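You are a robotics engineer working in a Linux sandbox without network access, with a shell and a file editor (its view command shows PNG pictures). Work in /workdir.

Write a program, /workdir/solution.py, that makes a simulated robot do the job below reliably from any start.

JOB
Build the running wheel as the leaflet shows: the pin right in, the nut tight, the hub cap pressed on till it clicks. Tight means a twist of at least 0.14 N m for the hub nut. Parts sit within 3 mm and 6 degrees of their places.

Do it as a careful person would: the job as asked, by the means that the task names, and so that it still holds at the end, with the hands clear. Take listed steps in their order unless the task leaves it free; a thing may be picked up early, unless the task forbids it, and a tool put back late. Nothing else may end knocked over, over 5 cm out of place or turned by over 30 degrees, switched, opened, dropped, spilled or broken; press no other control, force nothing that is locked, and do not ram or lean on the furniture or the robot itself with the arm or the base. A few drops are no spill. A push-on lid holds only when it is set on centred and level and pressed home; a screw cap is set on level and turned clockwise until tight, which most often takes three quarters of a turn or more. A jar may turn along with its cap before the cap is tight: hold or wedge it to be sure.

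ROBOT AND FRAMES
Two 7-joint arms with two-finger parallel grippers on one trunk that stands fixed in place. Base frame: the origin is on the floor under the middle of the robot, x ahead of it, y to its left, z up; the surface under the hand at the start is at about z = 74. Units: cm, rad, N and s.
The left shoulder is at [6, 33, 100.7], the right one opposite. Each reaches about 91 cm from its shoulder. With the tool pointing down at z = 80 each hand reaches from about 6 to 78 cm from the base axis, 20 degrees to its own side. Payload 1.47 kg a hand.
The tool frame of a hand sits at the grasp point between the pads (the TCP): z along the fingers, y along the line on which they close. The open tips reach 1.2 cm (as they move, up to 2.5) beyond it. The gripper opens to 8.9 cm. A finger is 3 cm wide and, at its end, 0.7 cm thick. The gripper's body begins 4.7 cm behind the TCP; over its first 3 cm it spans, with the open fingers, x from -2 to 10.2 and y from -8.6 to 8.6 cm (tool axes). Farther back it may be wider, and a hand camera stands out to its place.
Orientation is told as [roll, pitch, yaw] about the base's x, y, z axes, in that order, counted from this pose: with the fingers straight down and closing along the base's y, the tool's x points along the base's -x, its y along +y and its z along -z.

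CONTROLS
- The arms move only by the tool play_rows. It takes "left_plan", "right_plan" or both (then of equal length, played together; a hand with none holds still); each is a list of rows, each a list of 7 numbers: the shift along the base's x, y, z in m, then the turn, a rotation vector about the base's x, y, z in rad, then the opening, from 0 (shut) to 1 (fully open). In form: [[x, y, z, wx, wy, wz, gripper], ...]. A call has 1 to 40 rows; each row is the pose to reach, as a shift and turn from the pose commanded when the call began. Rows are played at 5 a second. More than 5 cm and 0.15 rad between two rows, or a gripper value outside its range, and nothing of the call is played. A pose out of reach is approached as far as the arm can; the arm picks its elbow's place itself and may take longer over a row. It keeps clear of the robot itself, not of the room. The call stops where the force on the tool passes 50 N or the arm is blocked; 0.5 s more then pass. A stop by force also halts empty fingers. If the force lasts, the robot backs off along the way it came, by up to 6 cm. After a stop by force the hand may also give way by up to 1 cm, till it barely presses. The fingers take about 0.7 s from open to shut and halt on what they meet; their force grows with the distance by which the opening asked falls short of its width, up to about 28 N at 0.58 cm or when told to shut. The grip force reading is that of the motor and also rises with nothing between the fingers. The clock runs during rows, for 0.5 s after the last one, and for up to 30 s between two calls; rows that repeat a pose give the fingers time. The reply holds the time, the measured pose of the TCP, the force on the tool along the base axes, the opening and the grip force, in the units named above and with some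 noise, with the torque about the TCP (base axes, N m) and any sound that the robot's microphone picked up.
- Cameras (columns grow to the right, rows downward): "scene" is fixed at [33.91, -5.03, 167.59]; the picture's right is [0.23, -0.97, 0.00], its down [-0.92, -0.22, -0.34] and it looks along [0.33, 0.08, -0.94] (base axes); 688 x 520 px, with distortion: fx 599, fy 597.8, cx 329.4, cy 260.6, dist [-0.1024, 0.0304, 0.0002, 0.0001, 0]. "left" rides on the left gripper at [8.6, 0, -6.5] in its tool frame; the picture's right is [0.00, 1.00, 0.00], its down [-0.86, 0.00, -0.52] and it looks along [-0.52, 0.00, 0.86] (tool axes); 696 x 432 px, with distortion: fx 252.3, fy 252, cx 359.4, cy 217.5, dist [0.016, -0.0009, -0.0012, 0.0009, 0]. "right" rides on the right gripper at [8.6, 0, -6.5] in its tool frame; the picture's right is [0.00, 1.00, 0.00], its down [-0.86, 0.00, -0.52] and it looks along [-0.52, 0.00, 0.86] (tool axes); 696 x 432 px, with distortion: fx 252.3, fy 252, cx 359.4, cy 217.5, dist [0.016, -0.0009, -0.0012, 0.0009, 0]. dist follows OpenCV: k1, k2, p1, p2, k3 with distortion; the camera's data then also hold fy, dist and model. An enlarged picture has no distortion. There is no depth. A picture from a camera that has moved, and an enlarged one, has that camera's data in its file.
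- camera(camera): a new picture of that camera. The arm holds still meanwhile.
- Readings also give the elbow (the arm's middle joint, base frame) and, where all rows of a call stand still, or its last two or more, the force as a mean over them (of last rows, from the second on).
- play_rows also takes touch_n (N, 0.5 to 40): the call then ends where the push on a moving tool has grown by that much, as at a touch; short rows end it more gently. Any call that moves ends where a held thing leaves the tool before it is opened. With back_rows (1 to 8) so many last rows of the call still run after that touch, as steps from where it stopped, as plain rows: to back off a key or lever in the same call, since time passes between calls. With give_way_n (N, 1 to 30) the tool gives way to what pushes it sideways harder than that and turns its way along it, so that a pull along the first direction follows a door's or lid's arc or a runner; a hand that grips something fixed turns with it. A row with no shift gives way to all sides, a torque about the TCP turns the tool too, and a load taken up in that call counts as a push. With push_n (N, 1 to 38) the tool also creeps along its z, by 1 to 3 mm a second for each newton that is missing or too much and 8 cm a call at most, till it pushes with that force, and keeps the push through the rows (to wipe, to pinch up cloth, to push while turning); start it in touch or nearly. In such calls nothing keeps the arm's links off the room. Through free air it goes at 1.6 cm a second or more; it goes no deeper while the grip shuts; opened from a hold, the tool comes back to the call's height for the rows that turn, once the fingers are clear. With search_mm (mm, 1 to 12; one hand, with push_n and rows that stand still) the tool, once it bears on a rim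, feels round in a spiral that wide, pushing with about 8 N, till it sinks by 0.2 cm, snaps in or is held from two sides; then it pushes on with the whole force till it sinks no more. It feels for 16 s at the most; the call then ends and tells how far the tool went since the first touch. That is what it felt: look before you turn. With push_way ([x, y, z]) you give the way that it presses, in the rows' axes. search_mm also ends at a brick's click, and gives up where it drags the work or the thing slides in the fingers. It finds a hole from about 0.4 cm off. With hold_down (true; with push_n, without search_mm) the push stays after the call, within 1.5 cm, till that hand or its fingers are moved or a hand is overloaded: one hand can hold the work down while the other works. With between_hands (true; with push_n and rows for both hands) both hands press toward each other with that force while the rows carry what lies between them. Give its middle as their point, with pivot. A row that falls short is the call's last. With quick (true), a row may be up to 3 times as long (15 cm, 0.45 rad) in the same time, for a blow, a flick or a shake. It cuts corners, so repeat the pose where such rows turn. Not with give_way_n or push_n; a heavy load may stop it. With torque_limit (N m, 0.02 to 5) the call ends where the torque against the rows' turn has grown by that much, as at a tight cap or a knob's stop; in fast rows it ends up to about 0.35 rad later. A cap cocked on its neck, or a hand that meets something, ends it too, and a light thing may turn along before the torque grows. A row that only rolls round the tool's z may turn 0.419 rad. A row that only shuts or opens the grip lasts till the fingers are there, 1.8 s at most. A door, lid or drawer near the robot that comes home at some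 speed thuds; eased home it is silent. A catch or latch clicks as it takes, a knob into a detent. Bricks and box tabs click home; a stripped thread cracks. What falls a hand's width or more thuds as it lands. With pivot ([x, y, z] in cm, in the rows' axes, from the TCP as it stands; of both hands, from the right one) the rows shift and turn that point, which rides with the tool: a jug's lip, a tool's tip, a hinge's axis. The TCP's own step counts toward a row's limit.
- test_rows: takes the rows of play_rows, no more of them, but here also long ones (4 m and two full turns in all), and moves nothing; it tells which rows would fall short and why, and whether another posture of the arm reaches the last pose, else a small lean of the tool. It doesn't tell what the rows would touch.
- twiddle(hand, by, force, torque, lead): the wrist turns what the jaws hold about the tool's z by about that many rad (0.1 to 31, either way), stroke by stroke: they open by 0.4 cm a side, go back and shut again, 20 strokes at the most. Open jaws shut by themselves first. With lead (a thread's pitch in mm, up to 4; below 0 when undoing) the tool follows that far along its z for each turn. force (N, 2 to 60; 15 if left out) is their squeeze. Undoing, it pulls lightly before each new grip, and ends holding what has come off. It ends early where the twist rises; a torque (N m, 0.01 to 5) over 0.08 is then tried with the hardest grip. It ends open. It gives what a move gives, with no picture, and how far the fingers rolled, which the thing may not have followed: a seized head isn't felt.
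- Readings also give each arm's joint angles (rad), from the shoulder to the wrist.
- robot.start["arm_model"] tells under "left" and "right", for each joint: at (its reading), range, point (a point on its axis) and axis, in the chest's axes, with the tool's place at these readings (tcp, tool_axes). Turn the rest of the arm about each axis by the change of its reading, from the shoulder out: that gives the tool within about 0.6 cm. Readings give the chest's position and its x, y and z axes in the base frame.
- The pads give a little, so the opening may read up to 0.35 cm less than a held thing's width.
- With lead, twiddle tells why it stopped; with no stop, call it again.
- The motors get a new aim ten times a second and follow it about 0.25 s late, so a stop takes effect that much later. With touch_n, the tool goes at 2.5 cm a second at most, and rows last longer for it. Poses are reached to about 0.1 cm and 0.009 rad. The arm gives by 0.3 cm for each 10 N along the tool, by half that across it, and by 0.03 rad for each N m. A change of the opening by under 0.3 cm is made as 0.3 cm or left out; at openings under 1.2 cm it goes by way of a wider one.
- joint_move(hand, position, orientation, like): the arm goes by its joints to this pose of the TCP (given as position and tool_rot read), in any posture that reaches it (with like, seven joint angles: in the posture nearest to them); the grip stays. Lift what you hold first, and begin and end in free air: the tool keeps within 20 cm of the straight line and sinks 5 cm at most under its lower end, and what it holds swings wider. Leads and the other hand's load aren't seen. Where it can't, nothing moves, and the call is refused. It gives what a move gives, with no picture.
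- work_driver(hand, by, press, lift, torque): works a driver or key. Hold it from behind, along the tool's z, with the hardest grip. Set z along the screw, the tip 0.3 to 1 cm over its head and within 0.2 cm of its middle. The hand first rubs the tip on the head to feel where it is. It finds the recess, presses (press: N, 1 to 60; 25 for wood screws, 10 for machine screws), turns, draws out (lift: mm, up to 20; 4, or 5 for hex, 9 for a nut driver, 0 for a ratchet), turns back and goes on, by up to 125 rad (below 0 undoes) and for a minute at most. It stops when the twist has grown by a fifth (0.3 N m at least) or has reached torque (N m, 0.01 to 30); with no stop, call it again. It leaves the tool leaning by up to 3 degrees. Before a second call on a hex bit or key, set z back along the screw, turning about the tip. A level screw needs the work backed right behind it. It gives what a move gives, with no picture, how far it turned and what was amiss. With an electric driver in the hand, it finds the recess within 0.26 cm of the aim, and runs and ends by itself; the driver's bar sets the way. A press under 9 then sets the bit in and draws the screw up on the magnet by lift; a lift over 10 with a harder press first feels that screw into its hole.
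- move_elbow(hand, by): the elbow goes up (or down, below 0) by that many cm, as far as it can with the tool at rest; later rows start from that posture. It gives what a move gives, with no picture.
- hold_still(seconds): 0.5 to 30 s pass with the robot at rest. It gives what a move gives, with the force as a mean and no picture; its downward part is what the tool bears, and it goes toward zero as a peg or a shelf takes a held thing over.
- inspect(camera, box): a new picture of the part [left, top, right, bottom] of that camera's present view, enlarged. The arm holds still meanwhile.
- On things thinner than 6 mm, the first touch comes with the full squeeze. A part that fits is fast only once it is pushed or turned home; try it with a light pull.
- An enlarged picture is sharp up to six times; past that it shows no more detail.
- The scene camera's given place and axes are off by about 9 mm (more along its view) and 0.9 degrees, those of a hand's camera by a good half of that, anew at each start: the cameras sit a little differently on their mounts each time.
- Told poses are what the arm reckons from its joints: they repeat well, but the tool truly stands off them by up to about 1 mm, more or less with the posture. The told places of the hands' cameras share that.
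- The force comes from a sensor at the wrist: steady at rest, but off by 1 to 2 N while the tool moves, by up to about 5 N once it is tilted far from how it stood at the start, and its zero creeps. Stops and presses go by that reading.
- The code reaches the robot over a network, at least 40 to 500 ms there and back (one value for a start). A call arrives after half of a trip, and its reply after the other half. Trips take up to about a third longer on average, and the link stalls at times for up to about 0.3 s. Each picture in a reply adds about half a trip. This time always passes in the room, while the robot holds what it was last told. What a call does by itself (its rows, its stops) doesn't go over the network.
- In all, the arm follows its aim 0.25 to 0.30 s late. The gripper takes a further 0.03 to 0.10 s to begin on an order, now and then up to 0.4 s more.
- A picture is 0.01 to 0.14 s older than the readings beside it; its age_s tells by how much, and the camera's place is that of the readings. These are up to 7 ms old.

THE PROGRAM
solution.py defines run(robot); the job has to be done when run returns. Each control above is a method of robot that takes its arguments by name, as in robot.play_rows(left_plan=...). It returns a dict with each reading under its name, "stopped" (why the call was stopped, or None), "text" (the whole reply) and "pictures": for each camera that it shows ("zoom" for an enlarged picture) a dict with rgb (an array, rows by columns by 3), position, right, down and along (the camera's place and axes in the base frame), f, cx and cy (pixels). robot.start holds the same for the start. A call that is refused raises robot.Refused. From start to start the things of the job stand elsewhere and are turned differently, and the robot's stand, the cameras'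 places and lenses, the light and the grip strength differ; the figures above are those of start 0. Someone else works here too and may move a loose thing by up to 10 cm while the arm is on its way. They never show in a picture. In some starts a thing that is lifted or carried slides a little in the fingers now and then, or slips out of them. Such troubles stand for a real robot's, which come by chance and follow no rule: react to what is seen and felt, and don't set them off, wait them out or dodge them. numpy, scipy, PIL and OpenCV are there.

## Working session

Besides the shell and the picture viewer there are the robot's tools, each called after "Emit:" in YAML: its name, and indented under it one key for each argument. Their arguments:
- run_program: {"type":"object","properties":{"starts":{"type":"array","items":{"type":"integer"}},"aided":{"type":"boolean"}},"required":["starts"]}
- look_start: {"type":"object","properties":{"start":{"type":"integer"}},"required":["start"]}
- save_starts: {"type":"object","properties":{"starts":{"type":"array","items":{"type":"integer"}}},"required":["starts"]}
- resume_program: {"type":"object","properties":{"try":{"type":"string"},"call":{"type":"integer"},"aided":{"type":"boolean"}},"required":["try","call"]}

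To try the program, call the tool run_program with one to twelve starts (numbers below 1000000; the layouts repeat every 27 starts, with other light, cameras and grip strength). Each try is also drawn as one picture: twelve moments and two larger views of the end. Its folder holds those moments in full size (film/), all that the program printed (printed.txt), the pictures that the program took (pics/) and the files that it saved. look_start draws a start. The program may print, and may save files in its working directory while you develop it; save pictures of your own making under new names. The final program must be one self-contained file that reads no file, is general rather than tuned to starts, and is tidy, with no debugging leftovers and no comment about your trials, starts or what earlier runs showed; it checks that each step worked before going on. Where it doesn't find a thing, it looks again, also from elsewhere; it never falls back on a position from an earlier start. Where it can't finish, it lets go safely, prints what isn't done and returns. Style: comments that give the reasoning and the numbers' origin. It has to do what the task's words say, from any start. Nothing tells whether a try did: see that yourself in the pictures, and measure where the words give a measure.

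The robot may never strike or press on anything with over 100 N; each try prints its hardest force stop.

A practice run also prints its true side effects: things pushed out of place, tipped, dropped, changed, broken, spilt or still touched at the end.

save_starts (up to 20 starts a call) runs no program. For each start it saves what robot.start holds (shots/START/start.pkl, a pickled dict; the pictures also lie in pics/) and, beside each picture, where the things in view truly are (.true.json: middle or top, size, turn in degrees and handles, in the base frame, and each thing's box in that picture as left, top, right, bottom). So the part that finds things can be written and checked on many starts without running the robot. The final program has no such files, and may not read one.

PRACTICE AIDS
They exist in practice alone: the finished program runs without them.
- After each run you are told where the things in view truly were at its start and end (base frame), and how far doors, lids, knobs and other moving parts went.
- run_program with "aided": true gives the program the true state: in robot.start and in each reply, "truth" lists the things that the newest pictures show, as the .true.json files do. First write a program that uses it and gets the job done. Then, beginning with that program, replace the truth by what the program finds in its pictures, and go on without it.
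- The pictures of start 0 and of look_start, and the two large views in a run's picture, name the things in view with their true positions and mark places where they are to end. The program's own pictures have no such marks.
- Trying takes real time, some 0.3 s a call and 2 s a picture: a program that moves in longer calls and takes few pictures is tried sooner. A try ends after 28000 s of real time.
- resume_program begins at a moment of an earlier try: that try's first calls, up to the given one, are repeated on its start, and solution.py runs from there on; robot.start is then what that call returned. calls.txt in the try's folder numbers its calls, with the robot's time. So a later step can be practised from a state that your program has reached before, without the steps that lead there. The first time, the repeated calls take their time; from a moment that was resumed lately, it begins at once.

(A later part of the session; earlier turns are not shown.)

```bash
cd /workdir; cat src/50_build.py; cat src/60_run.py
```

```text
# ---------------------------------------------------------------- the leaflet's steps

ON_AXLE = turn(Y, -90)                      # axes of a round part on the axle, in the stand's frame
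# The left hand's pose on the upright: set back so that the drum clears it, and leaning a little for reach.
STEADY_AT, STEADY_AXES = np.array([FACE + 2.0, 0, 15.1]), leaning(0, 4)
PIN_AXES = leaning(-90, -26)                # the right hand's, beside the socket
ASTRIDE = 1.2       # an opening that passes the 0.8 cm axle and bears on the narrowest ring
ROUND = [(1, 0), (-1, 0), (0, 1), (0, -1), (1, 1), (-1, -1), (1, -1), (-1, 1)]


class Builder(Hands):
    foot = None     # as it was seen together with the pin
    idle = 0.0      # what the right wrist reads along the axle with nothing touched; it is off by up to 5 N there

    def aim(self, place, nominal):
        """The right tool's pose, near the axes `nominal`, that brings its load to the pose `place`."""
        load = self.right.load
        R = swing(nominal @ load.R[:, 2], place.R[:, 2]) @ nominal
        return place.p - R @ load.p, R

    def draw_back(self, way, step=2):
        self.right.shift(self.stand.R @ np.array(way, float), step)

    def fetch(self, shape):
        """Get a part into the right hand, held as it has to be fitted. One that lies on its side, out of reach
        or hemmed in is first moved to a free spot."""
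        for _ in range(6):
            if self.right.load is not None:
                return
            thing = self.find(shape)
            plan = self.plan_grip(self.right, thing, fitting_grips(thing))
            if plan and self.stand and not self.holding:
                self.steady()
                plan = self.plan_grip(self.right, thing, fitting_grips(thing))
            if plan:
                self.take(self.right, thing, plan)
            else:
                self.relocate(thing)
        raise Trouble("the %s could not be brought into a pose to grip" % shape.name)

    # Steps 1 and 2.

    def sight_socket(self, foot):
        """With the upright hovering over the socket, the left camera sees both at once, so that its own
        errors drop out of the way from one to the other."""
        arm = self.right
        views = [self.peer(self.left, foot.point(0, 2.5, SOCKET_TOP + 0.8), 9, 28,
                           [leaning(yaw, lean) for yaw in yaws for lean in (60, 70)], foot)
                 for yaws in ((-90, -82), (-60, -68))]
        self.park(self.left)
        moved = []
        for thing, side, sweep in (arm.held(), 1.8, [1, 0.4, 1.2]), (foot, SOCKET_SIDE, [0.8, 0.8, 0.4]):
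            expected = HOLE.at([0, side, PIN_HEIGHT], turn(X, -90)).carried(thing.p, thing.R)
            hole, share = expected.fit(views, [0.6, 0.4, 0.4, 0, 0, 0], sweep=sweep, reaches=(6, 4, 3))
            dbg('hole', thing.name, hole.p, hole.p - expected.p, share)  #DBG
            if share < SURE:
                raise Trouble("the %s was not seen where it should be" % thing.name)
            moved.append(thing.at(thing.p + hole.p - expected.p))
        arm.load = moved[0].within(arm.p, arm.R)
        return self.update(foot, moved[1])

    def within_reach(self, foot):
        """Whether the left hand can hold the upright there, and the right one work beside the socket."""
        poses = [(self.left, STEADY_AT + 2.5 * Z, STEADY_AXES),
                 (self.right, (0, -13, 12.5), PIN_AXES), (self.right, (0, -6, 4), PIN_AXES)]
        return all(arm.posture(foot.point(*place), foot.R @ R) is not None for arm, place, R in poses)

    def raise_upright(self):
        arm = self.right
        if arm.load is None:
            # What lies close behind the foot would be hard to get at once the upright stands.
            for thing in self.lying("spacer") + self.lying("nut") + self.lying("cap"):
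                if any(foot.distance(thing.p) < 6 and thing.p[0] > foot.p[0] for foot in self.lying("foot")):
                    self.relocate(self.find(thing))
        foot = self.find(FOOT, self.left)
        self.fetch(UPRIGHT)
        self.use(arm)
        R = foot.R @ arm.load.R.T
        self.go(arm, foot.point(0, 0, SOCKET_TOP + 5) - R @ arm.load.p, R)
        self.check_load(arm)
        R = foot.R @ arm.load.R.T
        arm.move(foot.point(0, 0, SOCKET_TOP + 1.5) - R @ arm.load.p, R, step=1.5, rest=2, touch_n=6)
        foot = self.sight_socket(foot)
        R = foot.R @ arm.load.R.T
        # The upright's chamfers forgive about a millimetre; a miss lands on the socket's rim and is tried aside.
        for x, y in [(0, 0)] + ROUND:
            p = foot.point(0.13 * x, 0.13 * y, 0) - R @ arm.load.p
            arm.settle(p + (SOCKET_TOP + 0.5) * Z, R, step=0.5)
            arm.shift(-(SOCKET_TOP + 0.7) * Z, 0.3, touch_n=8)
            dbg('socket', x, y, arm.p - p, arm.force)  #DBG
            if arm.p[2] - p[2] < 0.5:
                break
            arm.move(p + (SOCKET_TOP + 1.2) * Z, R, step=0.5)
        else:
            raise Trouble("the upright did not go into the socket")
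        # The foot is loose. Where a hand would not reach its work there, the stand is slid a little nearer.
        slides = (distance * turn(Z, yaw) @ X for distance in range(9) for yaw in (180, 160, 200, 140, 220))
        slide = next((way for way in slides if self.within_reach(foot.at(foot.p + way))), np.zeros(3))
        if slide.any():
            arm.shift(0.25 * Z)
            arm.shift(slide + 0.7 * unit(slide), 0.4, touch_n=15)
        dbg('slid', slide)  #DBG
        self.update(foot)
        self.stand, self.joined = foot.at(arm.held().p * [1, 1, 0] + foot.p[2] * Z), [FOOT, UPRIGHT]
        arm.load = None
        arm.jaws(6, 3)
        self.draw_back([-12, 0, 1])

    # The left hand keeps the loose stand from sliding and tipping while parts are pushed on.

    def level_foot(self):
        """The upright has a degree of play in its socket; the foot's 1 cm plate lies flat on the board."""
        return FOOT.at(self.stand.p * [1, 1, 0] + (TABLE_Z + BOARD_TOP + 1) * Z, turn(Z, heading(self.stand.R[:, 0])))

    def find_stand(self):
        """Foot and upright from above, on the left hand's way to them. If they have been moved, from higher up."""
        def fit(view, sweep, yaws):
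            foot = self.level_foot()
            trials = [STAND.at(foot.p, turn(Z, yaw) @ foot.R) for yaw in yaws]
            fits = [trial.fit([view], [1, 1, 0.03, 0.3, 0.3, 4], self.built()[2:], sweep=[sweep, sweep, 0],
                              reaches=(16, 9, 5, 3)) for trial in trials]
            stand, share = max(fits, key=lambda fit: fit[0].merit([view], fit[1]))
            dbg_found('steady', UPRIGHT.at(stand.p, stand.R), share)  #DBG
            if share > FAIR:
                self.stand = stand
            return share > FAIR

        # The fingers have to pass over the drum, and so high up the hand may have to lean more to reach.
        above = [0, 1, 10] if any(part.name == "drum" for part in self.joined) else [-3, 1, 7]
        for lean in 20, 35, 5:
            p, turns = self.stand.point(*STEADY_AT) + above, [self.stand.R @ leaning(0, more) for more in (4, 12, 20)]
            self.go(self.left, p, next((R for R in turns if self.left.posture(p, R) is not None), turns[-1]))
            if fit(self.left.zoom(self.stand.point(-1, 0, 9), 15), 2, (0, -6, 6)):
                return
            fit(self.look(self.left, self.stand.point(-3, 0, 6), 32, 36, lean), 11, range(-30, 31, 10))
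        raise Trouble("the stand was not found")

    def steady(self, force=6):
        """Pressed down hard, the foot would stick while the top gives, and the stand would tip; 6 N let it follow."""
        arm, fresh = self.left, not self.holding
        if fresh:
            self.park(self.right)
            if arm.load is not None:
                self.set_down(arm)
            arm.jaws(6)
            self.find_stand()
            p, R = self.stand.point(*STEADY_AT), self.stand.R @ STEADY_AXES
            arm.move(p + max(2.5, arm.p[2] - p[2] - 4.5) * Z, R)
            if not arm.settle(p, R, 0.06, step=1, touch_n=10)["stopped"] or norm(arm.p - p) < 0.5:
                arm.jaws(0, 2)
            self.stand, self.holding = self.stand, force
            if abs(arm.opening - 3.5) > 0.35:
                self.let_go()
                raise Trouble("the left hand did not get hold of the upright")
        if fresh or self.holding != force:
            self.holding = force
            arm.play([arm.row()] * 8, push_n=force, push_way=[0, 0, -1], hold_down=True)
            dbg('held', arm.force)  #DBG
        if fresh:
            self.sight_stand()

    def sight_stand(self):
        """Foot and upright, from two sides with the right camera; this gives the axle's direction."""
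        arm, views = self.right, []
        for offset in (-16, -9, 1), (-17, 2, -2):
            self.go(arm, self.stand.point(*offset) + (AXLE_HEIGHT + 1) * Z, self.stand.R @ LEVEL)
            views.append(arm.zoom(self.stand.point(-3, 0, 10), 13))
        others = [self.left.hand()] + self.built()[:1] + self.built()[2:]
        stand, share = UPRIGHT.at(self.stand.p, self.stand.R).fit(views, [1, 1, 0.2, 1, 2, 3], others, sweep=[1, 1, 0])
        dbg_found('stand', stand, share); dbg('   ', np.degrees(rotvec(stand.R)))  #DBG
        if share > SURE:
            self.stand = stand
        if arm.load is None:
            self.feel_tip()
            self.fingers_to(AXLE_TIP - 7, 4.5)
            self.sight_tip()
            self.draw_back([-7, 0, 0])

    # Step 3.

    def insert_pin(self):
        arm = self.right
        self.fetch(PIN)
        self.steady(15)         # the pin is pushed low down, where only the foot's friction holds against it
        foot = self.level_foot()
        home = PIN.at([0, -SOCKET_SIDE - 1, PIN_HEIGHT], turn(X, 90))

        def pose(out):
            """The tool's pose with the pin that far from home."""
            return self.aim(home.at(home.p - out * Y).carried(foot.p, foot.R), foot.R @ PIN_AXES)

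        # The hole is seen once over the pin's head, and once beside its tip.
        self.go(arm, pose(8.5)[0] + 8.5 * Z, pose(8.5)[1])
        views = [arm.zoom(foot.point(0, -SOCKET_SIDE, PIN_HEIGHT), 5)]
        for attempt, rise in enumerate((0, 0, 0.25, -0.25)):      # the pin's pitch is what is seen least well
            arm.move(pose(7.6)[0] - 0.2 * Z, pose(7.6)[1], step=1.5, touch_n=8)
            views.append(arm.zoom(foot.point(0, -SOCKET_SIDE - 3, PIN_HEIGHT), 7))
            self.check_load(arm, views[-1])
            expected = HOLE.at([0, -SOCKET_SIDE, PIN_HEIGHT], turn(X, 90)).carried(foot.p, foot.R)
            hole, share = expected.fit(views[-1 if attempt else 0:], [0.5, 0.1 if attempt else 0.4, 0.2, 0, 0, 0],
                                       sweep=[0.8, 0.5 * (not attempt), 0.4], reaches=(6, 4, 3))
            dbg('hole', hole.p, hole.p - expected.p, share)  #DBG
            if share < THERE:
                raise Trouble("the pin's hole was not seen")
            foot = foot.at(foot.p + hole.p - expected.p)
            arm.settle(pose(6.6)[0] + rise * Z, pose(6.6)[1], step=0.5)
            arm.shift(6.0 * foot.R[:, 1], 0.3, touch_n=6)
            out = (home.carried(foot.p, foot.R).p - arm.held().p) @ foot.R[:, 1]
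            dbg('pin out', out, arm.force)  #DBG
            if out < 1.4:
                break
        else:
            arm.move(*pose(9), step=0.5)
            raise Trouble("the pin did not go into its hole")
        self.joined.append(home)
        self.foot, arm.load = foot, None
        arm.jaws(2.8, 2)

    def push_pin(self):
        """The fingers stood out past the pin's head, so the last bit is pushed with their shut tips."""
        arm, foot, home = self.right, self.foot, self.joined[2]
        R, inward = foot.R @ PIN_AXES, foot.R[:, 1]
        touching = foot.point(0, -SOCKET_SIDE - 2, PIN_HEIGHT + 0.2) - R @ [-1.45, 0, fingertips(0)]
        if norm(arm.p - touching) > 5:
            self.go(arm, touching - 3 * inward + 6 * Z, R)
        arm.move(touching - 2 * inward, R, step=1)
        arm.jaws(0, 2)
        for force in 10, 18, 26:
            arm.shift(((touching - arm.p) @ inward + 0.05 * force) * inward, 0.2, touch_n=force)
            out = (touching - arm.p) @ inward
            dbg('pin pushed', out, arm.force)  #DBG
            if out < 0.3:
                break
        arm.shift(-3 * inward + Z, 1)
        arm.jaws(5)
        _, share = home.carried(foot.p, foot.R).fit([arm.zoom(foot.point(*home.p), 6)], [0.1, 1, 0.03, 0, 0, 0],
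                                                    [foot], axes=foot.R, sweep=[0, 1.5, 0])
        dbg('pin seen', share)  #DBG
        arm.shift(-3 * inward + 8 * Z)
        if share < THERE:
            self.joined.pop()
            raise Trouble("the pin is not in its hole")
        if out > 0.3:
            raise Trouble("the pin stands %.0f mm out" % (10 * out))

    # Steps 4 to 11.

    def seat(self, shape):
        """Where a part belongs on the axle, in the stand's frame: against the parts that are on it already."""
        x = FACE - sum(np.ptp(BORE[part.name]) for part in self.joined[3:])
        return shape.at([x + BORE[shape.name][0], 0, AXLE_HEIGHT], ON_AXLE)

    def on_axle(self, x):
        """The right tool's pose with the mouth of its load's bore, or else its fingertips, at x on the axle."""
        arm = self.right
        if arm.load is None:
            return self.stand.point(x - fingertips(arm.opening), 0, AXLE_HEIGHT), self.stand.R @ LEVEL
        place = arm.load.at([x + BORE[arm.load.name][0], 0, AXLE_HEIGHT], ON_AXLE)
        return self.aim(place.carried(self.stand.p, self.stand.R), self.stand.R @ LEVEL)

    def reached(self):
        """The x to which that point has come."""
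        return (self.right.p - self.on_axle(0)[0]) @ self.stand.R[:, 0]

    def advance(self, x, force, step=0.2):
        """Along the axle to x, or till the push has grown to that force. Returns how far short it ended."""
        self.right.shift((x - self.reached()) * self.stand.R[:, 0], step, touch_n=force)
        dbg('advance', x, force, 'short', x - self.reached(), self.right.force)  #DBG
        return x - self.reached()

    def sight_tip(self):
        """The axle's tip is seen nearly end on, and then together with the load, so that what error there is
        in the camera's place is the same for both."""
        arm, views = self.right, []
        p, R = self.on_axle(AXLE_TIP - 7)
        self.go(arm, p - 3 * Z, R)
        views.append(arm.zoom(self.stand.point(AXLE_TIP + 0.5, 0, AXLE_HEIGHT), 5))
        gap = 1.0 + (0 if arm.load is None else 1.15 * arm.load.solids[0].radii[0])        # the camera looks past its rim
        arm.move(*self.on_axle(AXLE_TIP - gap), step=2)
        views.append(arm.zoom(self.stand.point(AXLE_TIP - gap / 2 - 0.2, 0, AXLE_HEIGHT), 5))
        if arm.load is not None:
            self.check_load(arm, views[1])
        end, share = AXLE_END.at(self.stand.p, self.stand.R).fit(views, [0.2, 0.3, 0.3, 0, 0, 0], self.built()[3:],
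                                                                 sweep=[0, 0.2, 0.2], reaches=(8, 5, 3))
        dbg('tip', end.p - self.stand.p, share, end.point(AXLE_TIP, 0, AXLE_HEIGHT))  #DBG
        if share < THERE:
            raise Trouble("the axle's tip was not seen")
        self.stand = self.stand.at(end.p)

    def feel_tip(self):
        """Touch the axle's tip with the shut fingers: that tells its x, which pictures from ahead hardly do."""
        self.fingers_to(AXLE_TIP - 1, 0)
        error = 1.3 - self.advance(AXLE_TIP + 1.3, 3)
        self.stand = self.stand.at(self.stand.point(error, 0, 0))

    def fingers_to(self, x, opening, **options):
        """Bring the empty right hand's fingertips straight back to x on the axle, and set their opening there."""
        arm = self.right
        if norm(across(arm.p - self.on_axle(x)[0], self.stand.R[:, 0])) > 2:
            self.go(arm, *self.on_axle(AXLE_TIP - 7))
        elif self.reached() > x + 0.1:
            self.draw_back([x - self.reached(), 0, 0], 1)
        if abs(arm.grip - opening) > 0.01:
            arm.jaws(opening, 2)
        if not arm.settle(*self.on_axle(x), within=0.08, tries=2, step=1.5, **options)["stopped"] and x < AXLE_TIP:
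            self.idle = arm.force @ self.stand.R[:, 0]

    def gauge(self):
        """How far the last part stands short of its seat, felt with the fingertips astride the axle.
        A part that slides freely is pushed home by it."""
        self.feel_tip()
        self.fingers_to(AXLE_TIP - 0.6, ASTRIDE)
        return self.advance(self.back() + 0.7, 5) - 0.7

    def back(self):
        """The x of the last part's outer face, when it is seated; on the drum, that of the hub's rim."""
        seat = self.joined[-1]
        return seat.p[0] - (1.6 if seat.name == "drum" else BORE[seat.name][1])

    def push(self):
        """The force with which the right hand pushes along the axle; below zero it pulls."""
        return self.idle - self.right.force @ self.stand.R[:, 0]

    def press(self, angles, force):
        """Push along the axle, and meanwhile roll the right hand about it through these angles. The wrist is
        near the clockwise end of its range here, so none of them may lead further that way than LEVEL."""
        arm, along, push_n = self.right, self.stand.R[:, 0], float(np.clip(force - self.idle, 1, 38))
        if arm.load is None:
            return arm.play([arm.row(spin=roll * arm.R[:, 2]) for roll in angles], push_n=push_n)
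        return arm.play([arm.row(spin=roll * along) for roll in angles], push_n=push_n,
                        push_way=along.tolist(), pivot=(arm.held().p - arm.p).tolist())

    def wring(self, goal, force):
        """Push on to x = goal while twisting to and fro. A bearing grips the axle with some 25 N, about all
        that the pads hold; when it turns, most of that friction lies round the axle, and less moves it along."""
        arm = self.right
        stroke = -(np.r_[1:4, 2:-1:-1] * 0.4 if arm.load is None else np.r_[1:7, 5:-1:-1] * 0.14)
        for _ in range(8):
            before = self.reached()
            stopped = self.press([*stroke, *stroke, 0], force)["stopped"]
            dbg('wring', force, before - AXLE_TIP, self.reached() - AXLE_TIP, 'goal', goal - AXLE_TIP, arm.force, arm.opening, self.left.p, stopped); trr(self,'bearing','drum','washer')  #DBG
            if stopped or self.reached() > goal or self.reached() < before + 0.12:
                break

    def enter(self, shape, depth):
        """Fetch a part and bring it at least that far onto the axle. If it meets the tip, feel round for the bore."""
        arm = self.right
        self.fetch(shape)
        self.steady()
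        if shape is DRUM:       # it hides the tip, which was sighted when the left hand took hold
            self.go(arm, *self.on_axle(AXLE_TIP - 4))
            self.check_load(arm)
        else:
            self.sight_tip()
        arm.settle(*self.on_axle(AXLE_TIP - 0.5), step=0.5)
        self.idle = arm.force @ self.stand.R[:, 0]
        save(self, 's_%s%d' % (shape.name, len(self.joined)))  #DBG
        miss_test(self, shape)  #DBG
        self.advance(AXLE_TIP + depth + 0.5, 4)
        remedies = [lambda: arm.play([arm.row()] * 2, push_n=max(8 - self.idle, 3), search_mm=4,
                                     push_way=self.stand.R[:, 0].tolist())]
        if shape is BEARING:
            remedies = [lambda: self.wring(AXLE_TIP + depth, 15), *remedies, lambda: self.wring(AXLE_TIP + depth, 21)]
        seen = True
        for remedy in remedies:
            if self.reached() < AXLE_TIP + depth and arm.opening > 0.2 and seen:
                remedy()
                dbg('remedy', self.reached() - AXLE_TIP, arm.force)  #DBG
                # The hand also gets on where the part slides back or flips over in the fingers. A bearing is
                # not pulled back on a doubt, since it may sit faster on the axle than between the pads.
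                seen = self.sight_load(arm, clear=CLEAR) or shape is BEARING
        if self.reached() < AXLE_TIP + depth or arm.opening < 0.2 or not seen:
            self.draw_back([AXLE_TIP - 1.5 - self.reached(), 0, 0], 0.5)
            raise Trouble("the %s did not go on the axle" % shape.name)

    def release(self):
        """Let go of the part on the axle, easing off the push first so that the arm does not spring forward."""
        arm = self.right
        if self.push() > 4:
            self.draw_back([-0.05 * self.push(), 0, 0])       # both arms together give 0.05 cm for each newton
        self.joined.append(self.seat(arm.load))
        arm.load = None
        arm.jaws(arm.opening + 0.9, 2)

    def slide_on(self, shape):
        goal = self.seat(shape).p[0] - BORE[shape.name][0]
        self.enter(shape, 1.1)
        # The fingers stand out ahead of a small part, so they carry it to a centimetre from its seat.
        if shape is DRUM:
            self.advance(goal + 0.5, 10, 0.3)
        elif shape is BEARING:
            for force in 17, 22:
                if self.reached() < goal - 1.4:
                    self.wring(goal - 1.4, force)
        elif self.reached() < goal - 1.2:
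            self.advance(goal - 0.9, 10, 0.4)
        self.release()

    def push_home(self):
        for force in 17, 22, 27, None:
            short = self.gauge()
            dbg('home', self.joined[-1].name, short, self.left.p); trr(self,'bearing','drum','washer','spacer')  #DBG
            if short < 0.2 or force is None:
                break
            self.wring(self.back() + 0.02 * force, force)       # the pads give that much
        self.draw_back([AXLE_TIP - 8 - self.reached(), 0, 0], 1.5)
        *others, part = self.built()
        if short > 0.4:         # less than that the nut draws up
            raise Trouble("the %s stands %.0f mm short of its seat" % (part.name, 10 * short))
        seat_test(self)  #DBG
        if short < -0.1:        # too deep: without it the fingers would get at least 2 mm further
            _, share = part.fit([self.right.zoom(*close_up(part)[:2])], [0.15, 0.08, 0.08, 0, 0, 0], others[1:],
                                axes=self.stand.R, reaches=(6, 4, 3), clear=2 * CLEAR)
            if share < SURE:
                self.joined.pop()
                self.fallen(part.at(part.p - 5 * self.stand.R[:, 0]))

    def start_nut(self):
        """The nut slides freely up to the thread. There it is turned back, then on, without letting go;
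        a light pull tells whether it has taken."""
        arm, goal = self.right, self.seat(NUT).p[0] - BORE["nut"][0]
        self.enter(NUT, 0.45)
        turns = np.arange(1, 33) * 0.14
        for force in 5, 9:
            self.advance(goal + 0.5, 3, 0.15)
            self.press(-turns, 3)
            dbg('back', self.reached() - AXLE_TIP, arm.force); trr(self,'nut','washer')  #DBG
            self.press([*turns, turns[-1]], force)
            dbg('on', self.reached() - AXLE_TIP, arm.force); trr(self,'nut','washer')  #DBG
            arm.shift(-(0.05 * force + 0.45) * self.stand.R[:, 0], 0.15, rest=3)
            dbg('pull', self.reached() - AXLE_TIP, self.push()); trr(self,'nut','washer')  #DBG
            if self.push() < -3:
                arm.shift(0.45 * self.stand.R[:, 0])
                return self.release()
        self.draw_back([AXLE_TIP - 1.5 - self.reached(), 0, 0], 0.5)
        raise Trouble("the nut did not take the thread")

    def tighten(self):
        """Run the nut up its thread of 1.25 mm pitch to 0.2 N m, well over the 0.14 asked for."""
        arm = self.right
        short = self.gauge()
        dbg('nut short', short)  #DBG
        self.fingers_to(self.back() - short - 0.5, 3.8)
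        self.fingers_to(self.back() - short + 1.0, 3.8, touch_n=8)
        for _ in range(8):
            reply = arm.read(self.robot.twiddle(hand="right", by=31, force=15, torque=0.2, lead=1.25))
            dbg('twiddle', self.reached() - AXLE_TIP, arm.opening, reply['stopped']); trr(self,'nut','washer')  #DBG
            if reply["stopped"] or self.reached() > self.back() + 1.6:
                break
        arm.grip = arm.opening
        nut_test(self)  #DBG
        short = self.gauge()
        dbg('nut home', short)  #DBG
        self.draw_back([AXLE_TIP - 8 - self.reached(), 0, 0], 1.5)
        if "torque asked for" not in str(reply["stopped"]) or short > 0.3:
            raise Trouble("the nut is not tight")

    def set_cap(self):
        """Push the cap on as hard as the pads allow."""
        arm = self.right
        arm.clicks = 0
        self.enter(CAP, 0.4)
        for force in 12, 18, 24:
            if not arm.clicks:
                self.press([0] * 6, force)
                dbg('cap', force, self.reached() - AXLE_TIP, arm.force, self.left.p, self.left.force, arm.clicks); trr(self,'nut','cap','upright')  #DBG
        self.release()

    def press_cap(self):
        """If it has not clicked yet, press on its nose with the shut fingers."""
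        arm = self.right
        if not arm.clicks:
            self.fingers_to(self.back() - 1.2, 0)
            dbg('nose', self.advance(self.back() + 0.7, 4) - 0.7)  #DBG
        for force in 18, 24, 28, 32, 35, 38:
            if not arm.clicks:
                self.press([0] * 7, force)
                dbg('press', force, self.reached() - self.back(), arm.force, self.left.p, self.left.force, arm.clicks); trr(self,'nut','cap','upright')  #DBG
        for _ in range(4):      # push_n ends at 38 N; each such step adds about 3 N
            if not arm.clicks and 30 < self.push() < 41:
                arm.shift(0.12 * self.stand.R[:, 0], rest=4)
        self.draw_back([-2, 0, 0], 0.4)
        self.draw_back([-7, 0, 0])
        if not arm.clicks:
            raise Trouble("the cap did not click")


# ---------------------------------------------------------------- the job

def leaflet(b):
    """The leaflet's steps: what is to be done, how its part gets there, and how it is brought home and checked."""
    rings = [("the %s on the axle" % shape.name, functools.partial(b.slide_on, shape), b.push_home)
             for shape in (WASHER, SPACER, BEARING, DRUM, BEARING, WASHER)]
    return [("the upright in the foot", b.raise_upright, lambda: None), ("the pin right in", b.insert_pin, b.push_pin),
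            *rings, ("the nut tight", b.start_nut, b.tighten), ("the hub cap clicked on", b.set_cap, b.press_cap)]


def attempt(b, step):
    """Try a step up to ten times. If it fails twice running, part and stand are found and gripped anew."""
    for count in range(10):
        try:
            return step()
        except (Trouble, b.robot.Refused) as trouble:
            dbg('TROUBLE', trouble)  #DBG
            reason = str(trouble)
        with contextlib.suppress(Trouble, b.robot.Refused):
            b.recover()
            if count % 2 and b.right.load is not None:
                b.set_down(b.right)
                b.let_go()
    raise Trouble(reason)


def run(robot):
    robot = Counted(robot)  #DBG
    b = Builder(robot)
    work(b)  #DBG
def work(b, first=0):  #DBG
    steps = leaflet(b)

    def next_step():
        _, bring, finish = steps[0]
        if len(b.joined) + len(steps) < 12:     # the wheel has eleven parts, and this one is not on yet
            bring()
        finish()

    try:
        del steps[:first]  #DBG
        if not first:  #DBG
          attempt(b, b.survey)  #DBG2
        while steps:
            attempt(b, next_step)
            del steps[0]
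            save(b, 's%d' % (10 - len(steps)))  #DBG
            if len(steps) == DBG.get('stop'): break  #DBG
    except Trouble as trouble:
        print("Stopped: %s. Not done: %s." % (trouble, "; ".join(step[0] for step in steps)))
    finally:
        for action in b.recover, lambda: b.right.load and b.set_down(b.right), lambda: b.park(b.right), b.let_go:
            with contextlib.suppress(Trouble, b.robot.Refused):
                action()
```

```bash
cd /workdir; cat src/30_arm.py; cat src/35_bench.py
```

```text
# ---------------------------------------------------------------- one arm and its camera

OPEN = 8.88          # cm, the full opening
ELBOW_LIMIT = -34.4  # till the wall's place is known, the right elbow keeps beside its shoulder
CAMERA_AT = np.array([8.6, 0.0, -6.5])                       # as built, in the tool frame
CAMERA_AXES = np.stack([Y, unit([-0.856, 0, -0.517]), unit([-0.517, 0, 0.856])], 1)


def finger_outline(side):
    """Edges of one fully open finger against the room, in the tool frame (measured in hand pictures).
    They run clockwise in the picture, so that their normals point from the black finger to the room."""
    edges = [([1.6, 5.07, -0.37], [1.6, 5.07, 0.63], 15), ([1.4, 4.92, 1.18], [1.4, 4.67, 1.18], 6),
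             ([0.9, 4.42, 1.13], [-0.9, 4.42, 1.13], 20), ([-1.47, 4.42, 0.43], [-1.47, 4.42, -2.2], 30)]
    return np.concatenate([segment(*(np.array([a, b]) * [1, side, 1])[::-side], n) for a, b, n in edges])


class Arm:
    def __init__(self, robot, side):
        self.robot, self.side = robot, side
        self.mirror = 1 if side == "right" else -1
        model, chest = robot.start["arm_model"][side], np.array(robot.start["chest axes"]).T
        origin = np.array(robot.start["chest position"])
        self.zero, self.limits = np.array(model["at"]), np.array(model["range"])
        self.points = np.array(model["point"]) @ chest.T + origin
        self.axes = unit(np.array(model["axis"]) @ chest.T)
        self.tool = (chest @ model["tcp"] + origin,
                     Rotation.from_matrix(chest @ np.array(model["tool_axes"]).T).as_matrix())
        self.lens = robot.start["pictures"][side]
        self.lens = View(self.lens, np.zeros(3), np.eye(3))
        self.camera_at, self.camera_axes = CAMERA_AT, CAMERA_AXES
        self.both = [self]      # every reply tells of both arms
        self.elbow_limit = ELBOW_LIMIT if side == "right" else -99      # the least y for the elbow
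        self.clicks = 0         # how many the microphone has picked up during this arm's moves
        self.read(robot.start)
        self.grip = self.opening
        self.load = None        # what the fingers hold, in the tool frame

    def read(self, reply):
        for arm in self.both:
            side = arm.side
            arm.p = np.array(reply[side + "_position"], float)
            arm.R = Rotation.from_euler("xyz", reply[side + "_tool_rot"]).as_matrix() @ DOWN
            arm.q = np.array(reply[side + "_joint angles"], float)
            arm.opening = reply[side + "_opening"]
            arm.force = np.array(reply.get(side + "_mean force", reply[side + "_wrist_force"]), float)
        self.clicks += len(re.findall("heard:.*(snap|click)", reply.get("text", "")))
        self.at_rest = False
        dbg_reply(self, reply)  #DBG
        return reply

    def hand(self):
        return hand_shape(round(10 * self.opening))[0].at(self.p, self.R)

    def fingers(self):
        return Thing("fingers", self.hand().solids[:4], p=self.p, R=self.R)

    def held(self):
        return self.load.carried(self.p, self.R)

    def skin(self, opening=None):
        """Points on the hand and on what it holds, in the tool frame."""
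        points = hand_shape(round(10 * (self.opening if opening is None else opening)))[1]
        return points if self.load is None else np.concatenate([points, self.load.skin(0.8)])

    # Kinematics, from the arm model.

    def forward(self, q):
        R, t, points, axes = np.eye(3), np.zeros(3), [], []
        for point, axis, change in zip(self.points, self.axes, q - self.zero):
            points.append(R @ point + t)
            axes.append(R @ axis)
            step = rotation(axis * change)
            R, t = R @ step, t + R @ (point - step @ point)
        return R @ self.tool[0] + t, R @ self.tool[1], np.array(points), np.array(axes)

    def solve(self, p, R, q):
        """Joint angles for a pose, found from the guess q, with the elbow up and off the wall; None if out of reach."""
        q = np.array(q, float)
        for k in range(60):
            here, turned, points, axes = self.forward(q)
            error = np.r_[(p - here) / 30, rotvec(R @ turned.T)]
            J = np.vstack([np.cross(axes, here - points).T / 30, axes.T])
            inverse = J.T @ np.linalg.inv(J @ J.T + 1e-4 * np.eye(6))
            free = np.eye(7) - inverse @ J      # the swing of the elbow, which leaves the tool where it is
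            step = inverse @ error - 0.7 * q[2] * free[2] * (k < 45)
            inward = np.r_[np.cross(axes[:3], points[3] - points[:3])[:, 1], np.zeros(4)]
            past = self.elbow_limit - points[3, 1]
            step += free @ inward * max(past - inward @ step, 0) / (inward @ free @ inward + 0.1)
            q = np.clip(q + step * min(1, 0.4 / (np.abs(step).max() + 1e-9)),
                        self.limits[:, 0] + 0.08, self.limits[:, 1] - 0.08)
            if np.abs(step).max() < 2e-3 and norm(error) < 1e-3:
                break
        # An elbow straighter than 0.6 rad leaves no reach in hand for small corrections.
        return q if norm(error) < 2e-3 and q[3] > 0.6 and past < 0.3 else None

    def posture(self, p, R):
        """An elbow-up posture for a pose, with the wrist joint above the line of the tool."""
        flange = p - 24.7 * R[:, 2] - self.points[0]
        bearing = self.mirror * np.arctan2(flange[1], flange[0])
        best = None
        wrists = ((0, 1.1), (-1.2, 0.8), (1.2, 0.8), (-2.2, 1.2), (2.2, 1.2))
        for fifth, sixth in wrists if R[2, 2] > -0.9 else wrists[:1]:
            q = np.array([bearing, 0.5, 0, 1.7, fifth, sixth, 0])
            _, turned, _, axes = self.forward(q)
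            q[6] = rotvec(R @ (swing(turned[:, 2], R[:, 2]) @ turned).T) @ R[:, 2] * (axes[6] @ turned[:, 2])
            q = self.solve(p, R, q)
            if q is not None:
                cost = abs(q[2]) + 0.2 * abs(q[4]) + 2 * max(0, -q[5] - 0.3) + max(0, abs(q[6]) - 2.7)
                if best is None or cost < best[0]:
                    best = cost, q
        return None if best is None or best[0] > 1.2 else best[1]

    # Moves.

    def play(self, rows, **options):
        return self.read(self.robot.play_rows(**{self.side + "_plan": rows}, **options))

    def row(self, shift=np.zeros(3), spin=np.zeros(3)):
        return [*map(float, shift / 100), *map(float, spin), float(np.clip(self.grip / OPEN, 0, 1))]

    def move(self, p, R=None, step=3.5, rest=0, **options):
        """Straight to a pose, `step` cm a row, then `rest` rows of standing still."""
        while True:
            shift, spin = np.array(p) - self.p, rotvec((self.R if R is None else R) @ self.R.T)
            n = int(max(1, np.ceil(norm(shift) / step), np.ceil(norm(spin) / 0.13)))
            rows = [self.row(shift * k / n, spin * k / n) for k in range(1, n + 1)] + [self.row(shift, spin)] * rest
            reply = self.play(rows[:40], **options)
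            if not self.balked(reply) and (reply["stopped"] or n <= 40):
                return reply

    def balked(self, reply):
        """Empty fingers that a push has wedged onto the axle count as holding it, which ends the next move early."""
        return self.load is None and "left the tool" in str(reply["stopped"])

    def settle(self, p, R=None, within=0.04, tries=3, **options):
        """Move, then correct the millimetre of play in the joints by the readings."""
        for _ in range(tries):
            reply = self.move(p, R, **options)
            if reply["stopped"] or norm(self.p - p) < within:
                break
        return reply

    def jaws(self, opening, rows=1):
        self.grip = opening
        if self.balked(self.play([self.row()] * rows)):
            self.play([self.row()] * rows)

    def shift(self, way, step=3.5, rest=0, **options):
        """Move by this much from the pose last asked for, so that no play is taken up sideways."""
        goal, n = self.p + way, min(int(np.ceil(norm(way) / step)), 40 - rest) or 1
        reply = self.play([self.row(way * min(k + 1, n) / n) for k in range(n + rest)], **options)
        return self.move(goal, step=step, rest=rest, **options) if self.balked(reply) else reply

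    def joints_to(self, p, R, q):
        orientation = Rotation.from_matrix(R @ DOWN).as_euler("xyz")
        return self.read(self.robot.joint_move(hand=self.side, position=list(map(float, p)),
                                               orientation=list(map(float, orientation)), like=list(map(float, q))))

    def feel(self, seconds=0.5):
        self.read(self.robot.hold_still(seconds=seconds))
        self.at_rest = True
        return self.force

    # Pictures. Their pose comes from the tool's readings and the calibrated mount.

    def eye(self, p=None, R=None):
        p, R = (self.p, self.R) if p is None else (p, R)
        return p + R @ self.camera_at, R @ self.camera_axes

    def enlarge(self, box):
        if not self.at_rest:
            self.feel()     # the arm creeps a few tenths of a millimetre just after a move
        picture = self.robot.inspect(camera=self.side, box=[int(b) for b in box])["pictures"]["zoom"]
        view = View(picture, *self.eye())
        view.screens = [self.fingers()] + ([] if self.load is None else [self.held()])
        dbg_view(self, view)  #DBG
        return view

    def zoom(self, point, size):
        """An enlarged picture, `size` cm high at that point; six times is the most that stays sharp."""
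        self.lens.C, self.lens.R = self.eye()
        whole = np.array(self.lens.rgb.shape[1::-1])
        half = whole / 2 * np.clip(size * self.lens.scale(point) / whole[1], 1 / 6, 0.95)
        middle = np.clip(self.lens.pixel(point), half, whole - half)
        return self.enlarge(np.r_[middle - half, middle + half])

    def calibrate(self):
        """The camera sits up to about a centimetre off its nominal mount. The open fingers are the one
        thing in view whose place in the tool frame is known, so the mount is fitted to their edges."""
        views = [self.enlarge(box) for box in ([130, 240, 310, 432], [410, 240, 590, 432])]
        for view in views:
            view.C, view.R = np.zeros(3), np.eye(3)

        def edges(view, p, R):
            return p + (finger_outline(1 if view is views[1] else -1) - CAMERA_AT) @ CAMERA_AXES @ R.T

        (p, R), share = locate(views, edges, (np.zeros(3), np.eye(3)), [0.8] * 3 + [0.4] * 3, sweep=[2, 2, 2],
                               reaches=(14, 8, 5, 3), image=lambda view: view.tones.max(2))
        if share > 0.85:
            self.camera_axes = CAMERA_AXES @ R.T
            self.camera_at = CAMERA_AT - self.camera_axes @ p
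        dbg(self.side, 'cal', self.camera_at - CAMERA_AT, np.degrees(rotvec(self.camera_axes @ CAMERA_AXES.T)), share)  #DBG
        return share > 0.85


# ---------------------------------------------------------------- the bench: what lies where, and moving among it

SIGHT = turn(Y, -20) @ Z    # the line of sight in the tool frame: that far off its z, the fingers are out of the picture


def clearance(points, obstacles):
    return min(obstacle.distance(points).min() for obstacle in obstacles)


class Bench:
    """The two arms, and what they have seen of the table."""

    def __init__(self, robot):
        self.robot = robot
        self.right, self.left = Arm(robot, "right"), Arm(robot, "left")
        self.right.both = self.left.both = [self.right, self.left]
        self.board = None
        self.fixed = [TABLE]
        self.things = []        # what lies loose, each where it was last seen
        self.missed = []        # the tool's poses at grips that have failed
        self.holding = 0        # the force with which the left hand holds the upright down, if it does
        self.stand = None
        self.joined = []        # what has been put together, told in the stand's frame

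    @property
    def stand(self):
        """The frame of foot and upright, once they are joined. The left arm gives a few millimetres under a
        push, and while it holds the upright, the stand goes with it."""
        stand, hand = self.measured
        return stand.at(stand.p + (self.left.p - hand) * [1, 1, 0]) if self.holding else stand

    @stand.setter
    def stand(self, stand):
        self.measured = stand, self.left.p

    def obstacles(self, arm, *but):
        other = self.left if arm is self.right else self.right
        return ([thing for thing in self.fixed + self.things if thing not in but] + self.built()
                + [other.hand()] + ([] if other.load is None else [other.held()]))

    def built(self):
        return [part.carried(self.stand.p, self.stand.R) for part in self.joined]

    def neighbours(self, thing):
        """What may hide some of a loose thing."""
        return [other for other in self.things + self.built() if other is not thing and other.distance(thing.p) < 10]

    def lying(self, name):
        return [thing for thing in self.things if thing.name == name]

    def update(self, old, new=None):
        """Replace, add or forget a loose thing. Of two alike, the first in the list is used first."""
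        place = slice(0, 0) if old not in self.things else slice(self.things.index(old), self.things.index(old) + 1)
        self.things[place] = [new] * (new is not None)
        return new

    def rest_pose(self, arm):
        """High over the near part of the table, out of the other arm's way."""
        return np.array([42.0, -20, 103] if arm is self.right else [40.0, 42, 103]), FAR

    def go(self, arm, p, R):
        """Through free air to a pose, by the joints. The way is checked for hand and load, and if it is
        tight it is bent upward or back, or led by way of the arm's rest pose."""
        p, obstacles, skin = np.array(p, float), self.obstacles(arm), arm.skin()

        def room(q):
            place, axes, joints, _ = arm.forward(q)
            return min(clearance(place + skin @ axes.T, obstacles), joints[3, 1] - arm.elbow_limit + 3)

        goal = (p, R, arm.posture(p, R))
        if goal[2] is None:
            raise NoWay("the %s arm does not reach %s" % (arm.side, np.round(p)))
        if room(goal[2]) < 0:
            raise NoWay("there is no room for the %s hand at %s" % (arm.side, np.round(p)))
        margin = min(2.0, room(arm.q) - 0.1, room(goal[2]) - 0.1)
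        up, back, over, rest = [(*pose, arm.posture(*pose)) for pose in (
            (arm.p + 8 * Z - 4 * X, arm.R), (arm.p - 7 * X, arm.R), (p + 8 * Z - 4 * X, R), self.rest_pose(arm))]
        for stops in ([], [up], [over], [up, over], [rest], [up, rest], [rest, over], [up, rest, over],
                      [back], [back, over], [back, rest], [back, rest, over]):
            joints = [arm.q] + [stop[2] for stop in stops + [goal]]
            if any(q is None for q in joints) or not all(
                    room(q) > margin for a, b in zip(joints, joints[1:])
                    for q in np.linspace(a, b, 3 + int(14 * np.abs(b - a).max()))[1:]):
                continue
            dbg('go', arm.side, p, len(stops), margin)  #DBG
            if all(self.leg(arm, *stop) for stop in stops + [goal]):
                return
        raise NoWay("no free way for the %s arm to %s" % (arm.side, np.round(p)))

    def leg(self, arm, p, R, q):
        """joint_move wants more room than the hand needs. Where it refuses, a short leg is made in a straight
        line, which then differs little from the way that was checked."""
        try:
            reply = arm.joints_to(p, R, q)
        except self.robot.Refused:
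            dbg('refused', np.abs(q - arm.q).max())  #DBG
            if np.abs(q - arm.q).max() > 0.7:
                return False
            reply = arm.move(p, R, touch_n=12)
        if reply["stopped"]:
            raise Trouble("the %s arm was stopped on its way: %s" % (arm.side, reply["stopped"]))
        return True

    def park(self, arm):
        if norm(arm.p - self.rest_pose(arm)[0]) > 1:
            self.go(arm, *self.rest_pose(arm))

    def let_go(self):
        if self.holding:
            self.stand, self.holding = self.stand, 0
            self.left.jaws(6, 2)
            self.left.move(self.left.p + 6 * Z)
            self.left.move(self.left.p + [-2, 6, 4])
            self.park(self.left)

    def use(self, arm):
        """Make way for an arm: the other one goes to rest, unless it is steadying the upright."""
        if arm is self.left:
            self.park(self.right)
            self.let_go()
        elif not self.holding:
            self.park(self.left)

    def nearer(self, point):
        """The arm for a place: the right one, which does the fitting, as far out as it reaches with ease."""
        right, left = (norm((point - arm.points[0])[:2]) for arm in (self.right, self.left))
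        return self.right if right < max(72, left) else self.left

    def peer(self, arm, point, size, distance, turns, but=None):
        """A picture of a point, `size` cm high there, with the first of these tool axes that is free and in
        reach and has a clear view."""
        obstacles, screens = self.obstacles(arm), self.obstacles(arm, but)
        for R in turns:
            way = R @ SIGHT
            p, sight = point - distance * way - R @ arm.camera_at, point - np.arange(size / 2, distance, 0.5)[:, None] * way
            if (clearance(p + arm.skin() @ R.T, obstacles) > 2.5 and clearance(sight, screens) > 0.7
                    and arm.posture(p, R) is not None):
                with contextlib.suppress(NoWay):
                    self.go(arm, p, R)
                    return arm.zoom(point, size)
        raise NoWay("the %s arm finds no place from which to see %s" % (arm.side, np.round(point)))

    def look(self, arm, point, size, distance, lean=30, unlike=None, but=None):
        """Peer down at the table, with the tool leaning by about `lean`, or else so as to see the point
        some 30 degrees from the view `unlike`."""
        def cost(R):
            forward, sideways = np.degrees(np.arcsin(R[:, 2] @ outward[:, :2]))
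            miss = forward - lean if unlike is None else angle(R @ SIGHT, point - unlike.C) - 32
            return abs(miss) + 0.4 * abs(sideways) + 0.3 * angle(R @ SIGHT, -Z)

        self.use(arm)
        outward = turn(Z, heading(point - arm.points[0]))
        turns = [outward @ turn(Y, -forward) @ turn(X, sideways) @ FAR
                 for forward in range(0, 51, 10) for sideways in (0, -15, 15, -30, 30)]
        return self.peer(arm, point, size, distance, sorted(turns, key=cost), but)

    # Finding things.

    def overview(self, arm, lean=20):
        """The near and the far half of the table on this arm's side, each 32 by 51 cm."""
        y = -16 if arm is self.right else 26
        return [self.look(arm, np.array([x, y, TABLE_Z + 4]), 30, 33, lean) for x in (47, 72)]

    def scene_views(self):
        """The fixed camera's picture in enlarged quarters; it places things to a centimetre or two."""
        views, (rows, columns) = [], self.robot.start["pictures"]["scene"]["rgb"].shape[:2]
        for left, top in itertools.product((0, 0.45), repeat=2):
            box = np.array([left, top, left + 0.55, top + 0.55]) * [columns, rows, columns, rows]
            picture = self.robot.inspect(camera="scene", box=[int(b) for b in box])["pictures"]["zoom"]
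            views.append(View(picture, np.array(picture["position"]),
                              np.stack([picture["right"], picture["down"], picture["along"]], 1)))
        return views

    def sightings(self, views, shape):
        """Rough poses of a part in these views, likeliest first, leaving out what is known to be something else."""
        big = PATCH[shape.name][0] > 20
        groups = [views] if big else [[view] for view in views]
        looks = [shape.name, shape.name + " rim"]       # a flat ring that has rolled away may still stand on its edge
        seen = [(k + unlike / 2, p, way) for k, look in enumerate(looks) if look in PATCH
                for group in groups for unlike, p, way in patches(group, look)]
        taken, found = self.fixed[3:] + self.things + self.built(), []
        for _, p, way in sorted(seen, key=lambda patch: patch[0]):
            if big or clearance(p + Tube(0.5, (0, 3)).skin(0.3), taken + found) > 0:
                found.append(rough_pose(shape, p, way))
        return found

    def survey(self):
        """Calibrate both cameras, find the board, and note roughly where each part lies."""
        for arm, y in (self.left, 25), (self.right, -10):       # the left hand may stand in the right one's way
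            # The arms begin with their elbows out, close to the wall; this posture has them upright.
            for p in np.array([(45.0, y, 100), (40, y, 104), (50, y, 106)]):
                try:
                    arm.joints_to(p, DOWN, arm.posture(p, DOWN))
                except self.robot.Refused:
                    continue
                if arm.opening < OPEN - 0.1:
                    arm.jaws(OPEN)
                if arm.calibrate():
                    break
            else:
                raise Trouble("the %s camera could not be calibrated" % arm.side)
        for lean in 20, 35, 10:
            views = self.overview(self.left, lean) + self.overview(self.right, lean)
            for _, p, way in patches(views, "board"):
                guess = BOARD.at(p, frame(way * np.sign(way[1]), Z))
                board, share = guess.fit(views, [1, 1, 0, 0, 0, 2], sweep=[3, 3, 0], reaches=(16, 9, 5, 3))
                dbg('board', board.p, board.R[:, 0], share)  #DBG
                if share > 0.2:
                    self.board = board
                    self.right.elbow_limit = board.p[1] + WALL + 13.3      # the forearm bulges 11 cm past the elbow
                    self.fixed += [board] + [thing.carried(board.p, board.R) for thing in [FIXTURES] + KEEP_OUT]
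                    for shape in DRUM, FOOT, UPRIGHT, PIN, NUT, WASHER, WASHER, BEARING, BEARING, CAP, SPACER:
                        self.things += self.sightings(views, shape)[:1]
                    dbg_things(self.things)  #DBG
                    return self.true_up(self.right)
        raise Trouble("the work board was not found")

    def true_up(self, arm):
        """The fingers pin the camera down only near themselves; it may still be turned by half a degree about
        them. That shows as a small part seeming to shift while the camera comes straight toward it."""
        for guess in self.lying("washer") + self.lying("bearing"):
            views = [self.look(arm, guess.p, 7, distance, 20, but=guess) for distance in (42, 17)]
            thing, share = guess.fit(views[1:], [1, 1, 1, 0, 0, 0], sweep=[1.2, 1.2, 0])
            thing = self.settled(thing)
            (far, share), (near, share2) = (thing.fit([view], [1, 1, 0, 0, 0, 0], sweep=[0.6, 0.6, 0]) for view in views)
            lever = views[1].C - views[0].C
            spin = np.cross(lever, near.p - far.p) / (lever @ lever)
            dbg('true_up', far.p, near.p, share, share2, np.degrees(spin @ arm.R))  #DBG
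            if min(share, share2) > 0.7 and norm(spin) < 0.035 and norm(lever) < 28:
                change, tips = rotation(spin @ arm.R), 0.8 * Z
                arm.camera_at, arm.camera_axes = tips + change @ (arm.camera_at - tips), change @ arm.camera_axes
                return

    def examine(self, arm, guess):
        """Look closely at a thing from two sides and fit its pose. None if it is not there."""
        middle, size, distance = close_up(guess)
        views, rays = [], []
        for _ in range(2):
            views.append(self.look(arm, middle, size, distance, unlike=views[0] if views else None, but=guess))
            near = [p for _, p, _ in patches(views[-1:], guess.name) if size < 20 and norm((p - middle)[:2]) < 3]
            if near:
                middle = min(near, key=lambda p: norm(p - middle))
                rays.append((views[-1].C, unit(middle - views[-1].C)))
        middle = crossing(rays) if len(rays) == 2 else middle
        thing, share = fit_loose(guess, middle, views, self.neighbours(guess))
        dbg_found('examine', thing, share)  #DBG
        doubtful = clearance(thing.skin(), self.fixed[3:]) < 0      # the leaflet's drawings can mimic a part
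        return self.settled(thing) if share > SURE + 0.2 * doubtful else None

    def settled(self, thing):
        """A thing that stands or lies level rests on one of a few surfaces, whose heights are known better
        than two pictures tell them."""
        if thing.R[2, 2] < 0 and thing.name in ("washer", "spacer", "bearing"):      # alike at both ends
            thing = thing.at(thing.p, thing.R @ turn(X, 180))
        axis = thing.R[:, 2]
        level = min(Z, -Z, across(axis, Z) + 1e-9 * X, key=lambda way: angle(axis, way))
        if thing.name == "pin" or angle(axis, level) > 7:      # askew, it can at least not lie within them
            return thing.at(thing.p - Z * np.clip(clearance(thing.skin(), self.fixed[:2]), -0.2, 0))
        thing = thing.at(thing.p, swing(axis, level) @ thing.R)
        on_peg = self.fixed[2].distance(thing.p) < 0.6 and thing.name in ("washer", "bearing")
        surfaces = TABLE_Z + np.array([0, BOARD_TOP, BOARD_TOP + (PEG_SHOULDER if on_peg else 1)])
        gap = min(surfaces + ROUNDING - thing.skin()[:, 2].min(), key=abs)
        return thing.at(thing.p + Z * gap * (abs(gap) < 0.4))

    def find(self, shape, arm=None):
        """A part's exact pose. If it is no longer where it was, the search widens."""
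        def searches():
            for guess in self.lying(shape.name)[:1]:
                yield [guess]
                yield self.sightings([self.look(self.nearer(guess.p), guess.p, 30, 33, 20)], shape)
            for lean in 20, 40:
                yield self.sightings(self.overview(self.right, lean), shape)
                yield self.sightings(self.overview(self.left, lean), shape)
                self.park(self.left)
                yield self.sightings(self.scene_views(), shape)

        for guesses in searches():
            for guess in guesses[:3]:
                self.update(guess, guess)
                try:
                    thing = self.examine(arm or self.nearer(guess.p), guess)
                except NoWay:
                    dbg('examine failed', sys.exc_info()[1])  #DBG
                    thing = None
                if self.update(guess, thing):
                    return thing
        raise Trouble("the %s was not found" % shape.name)
```

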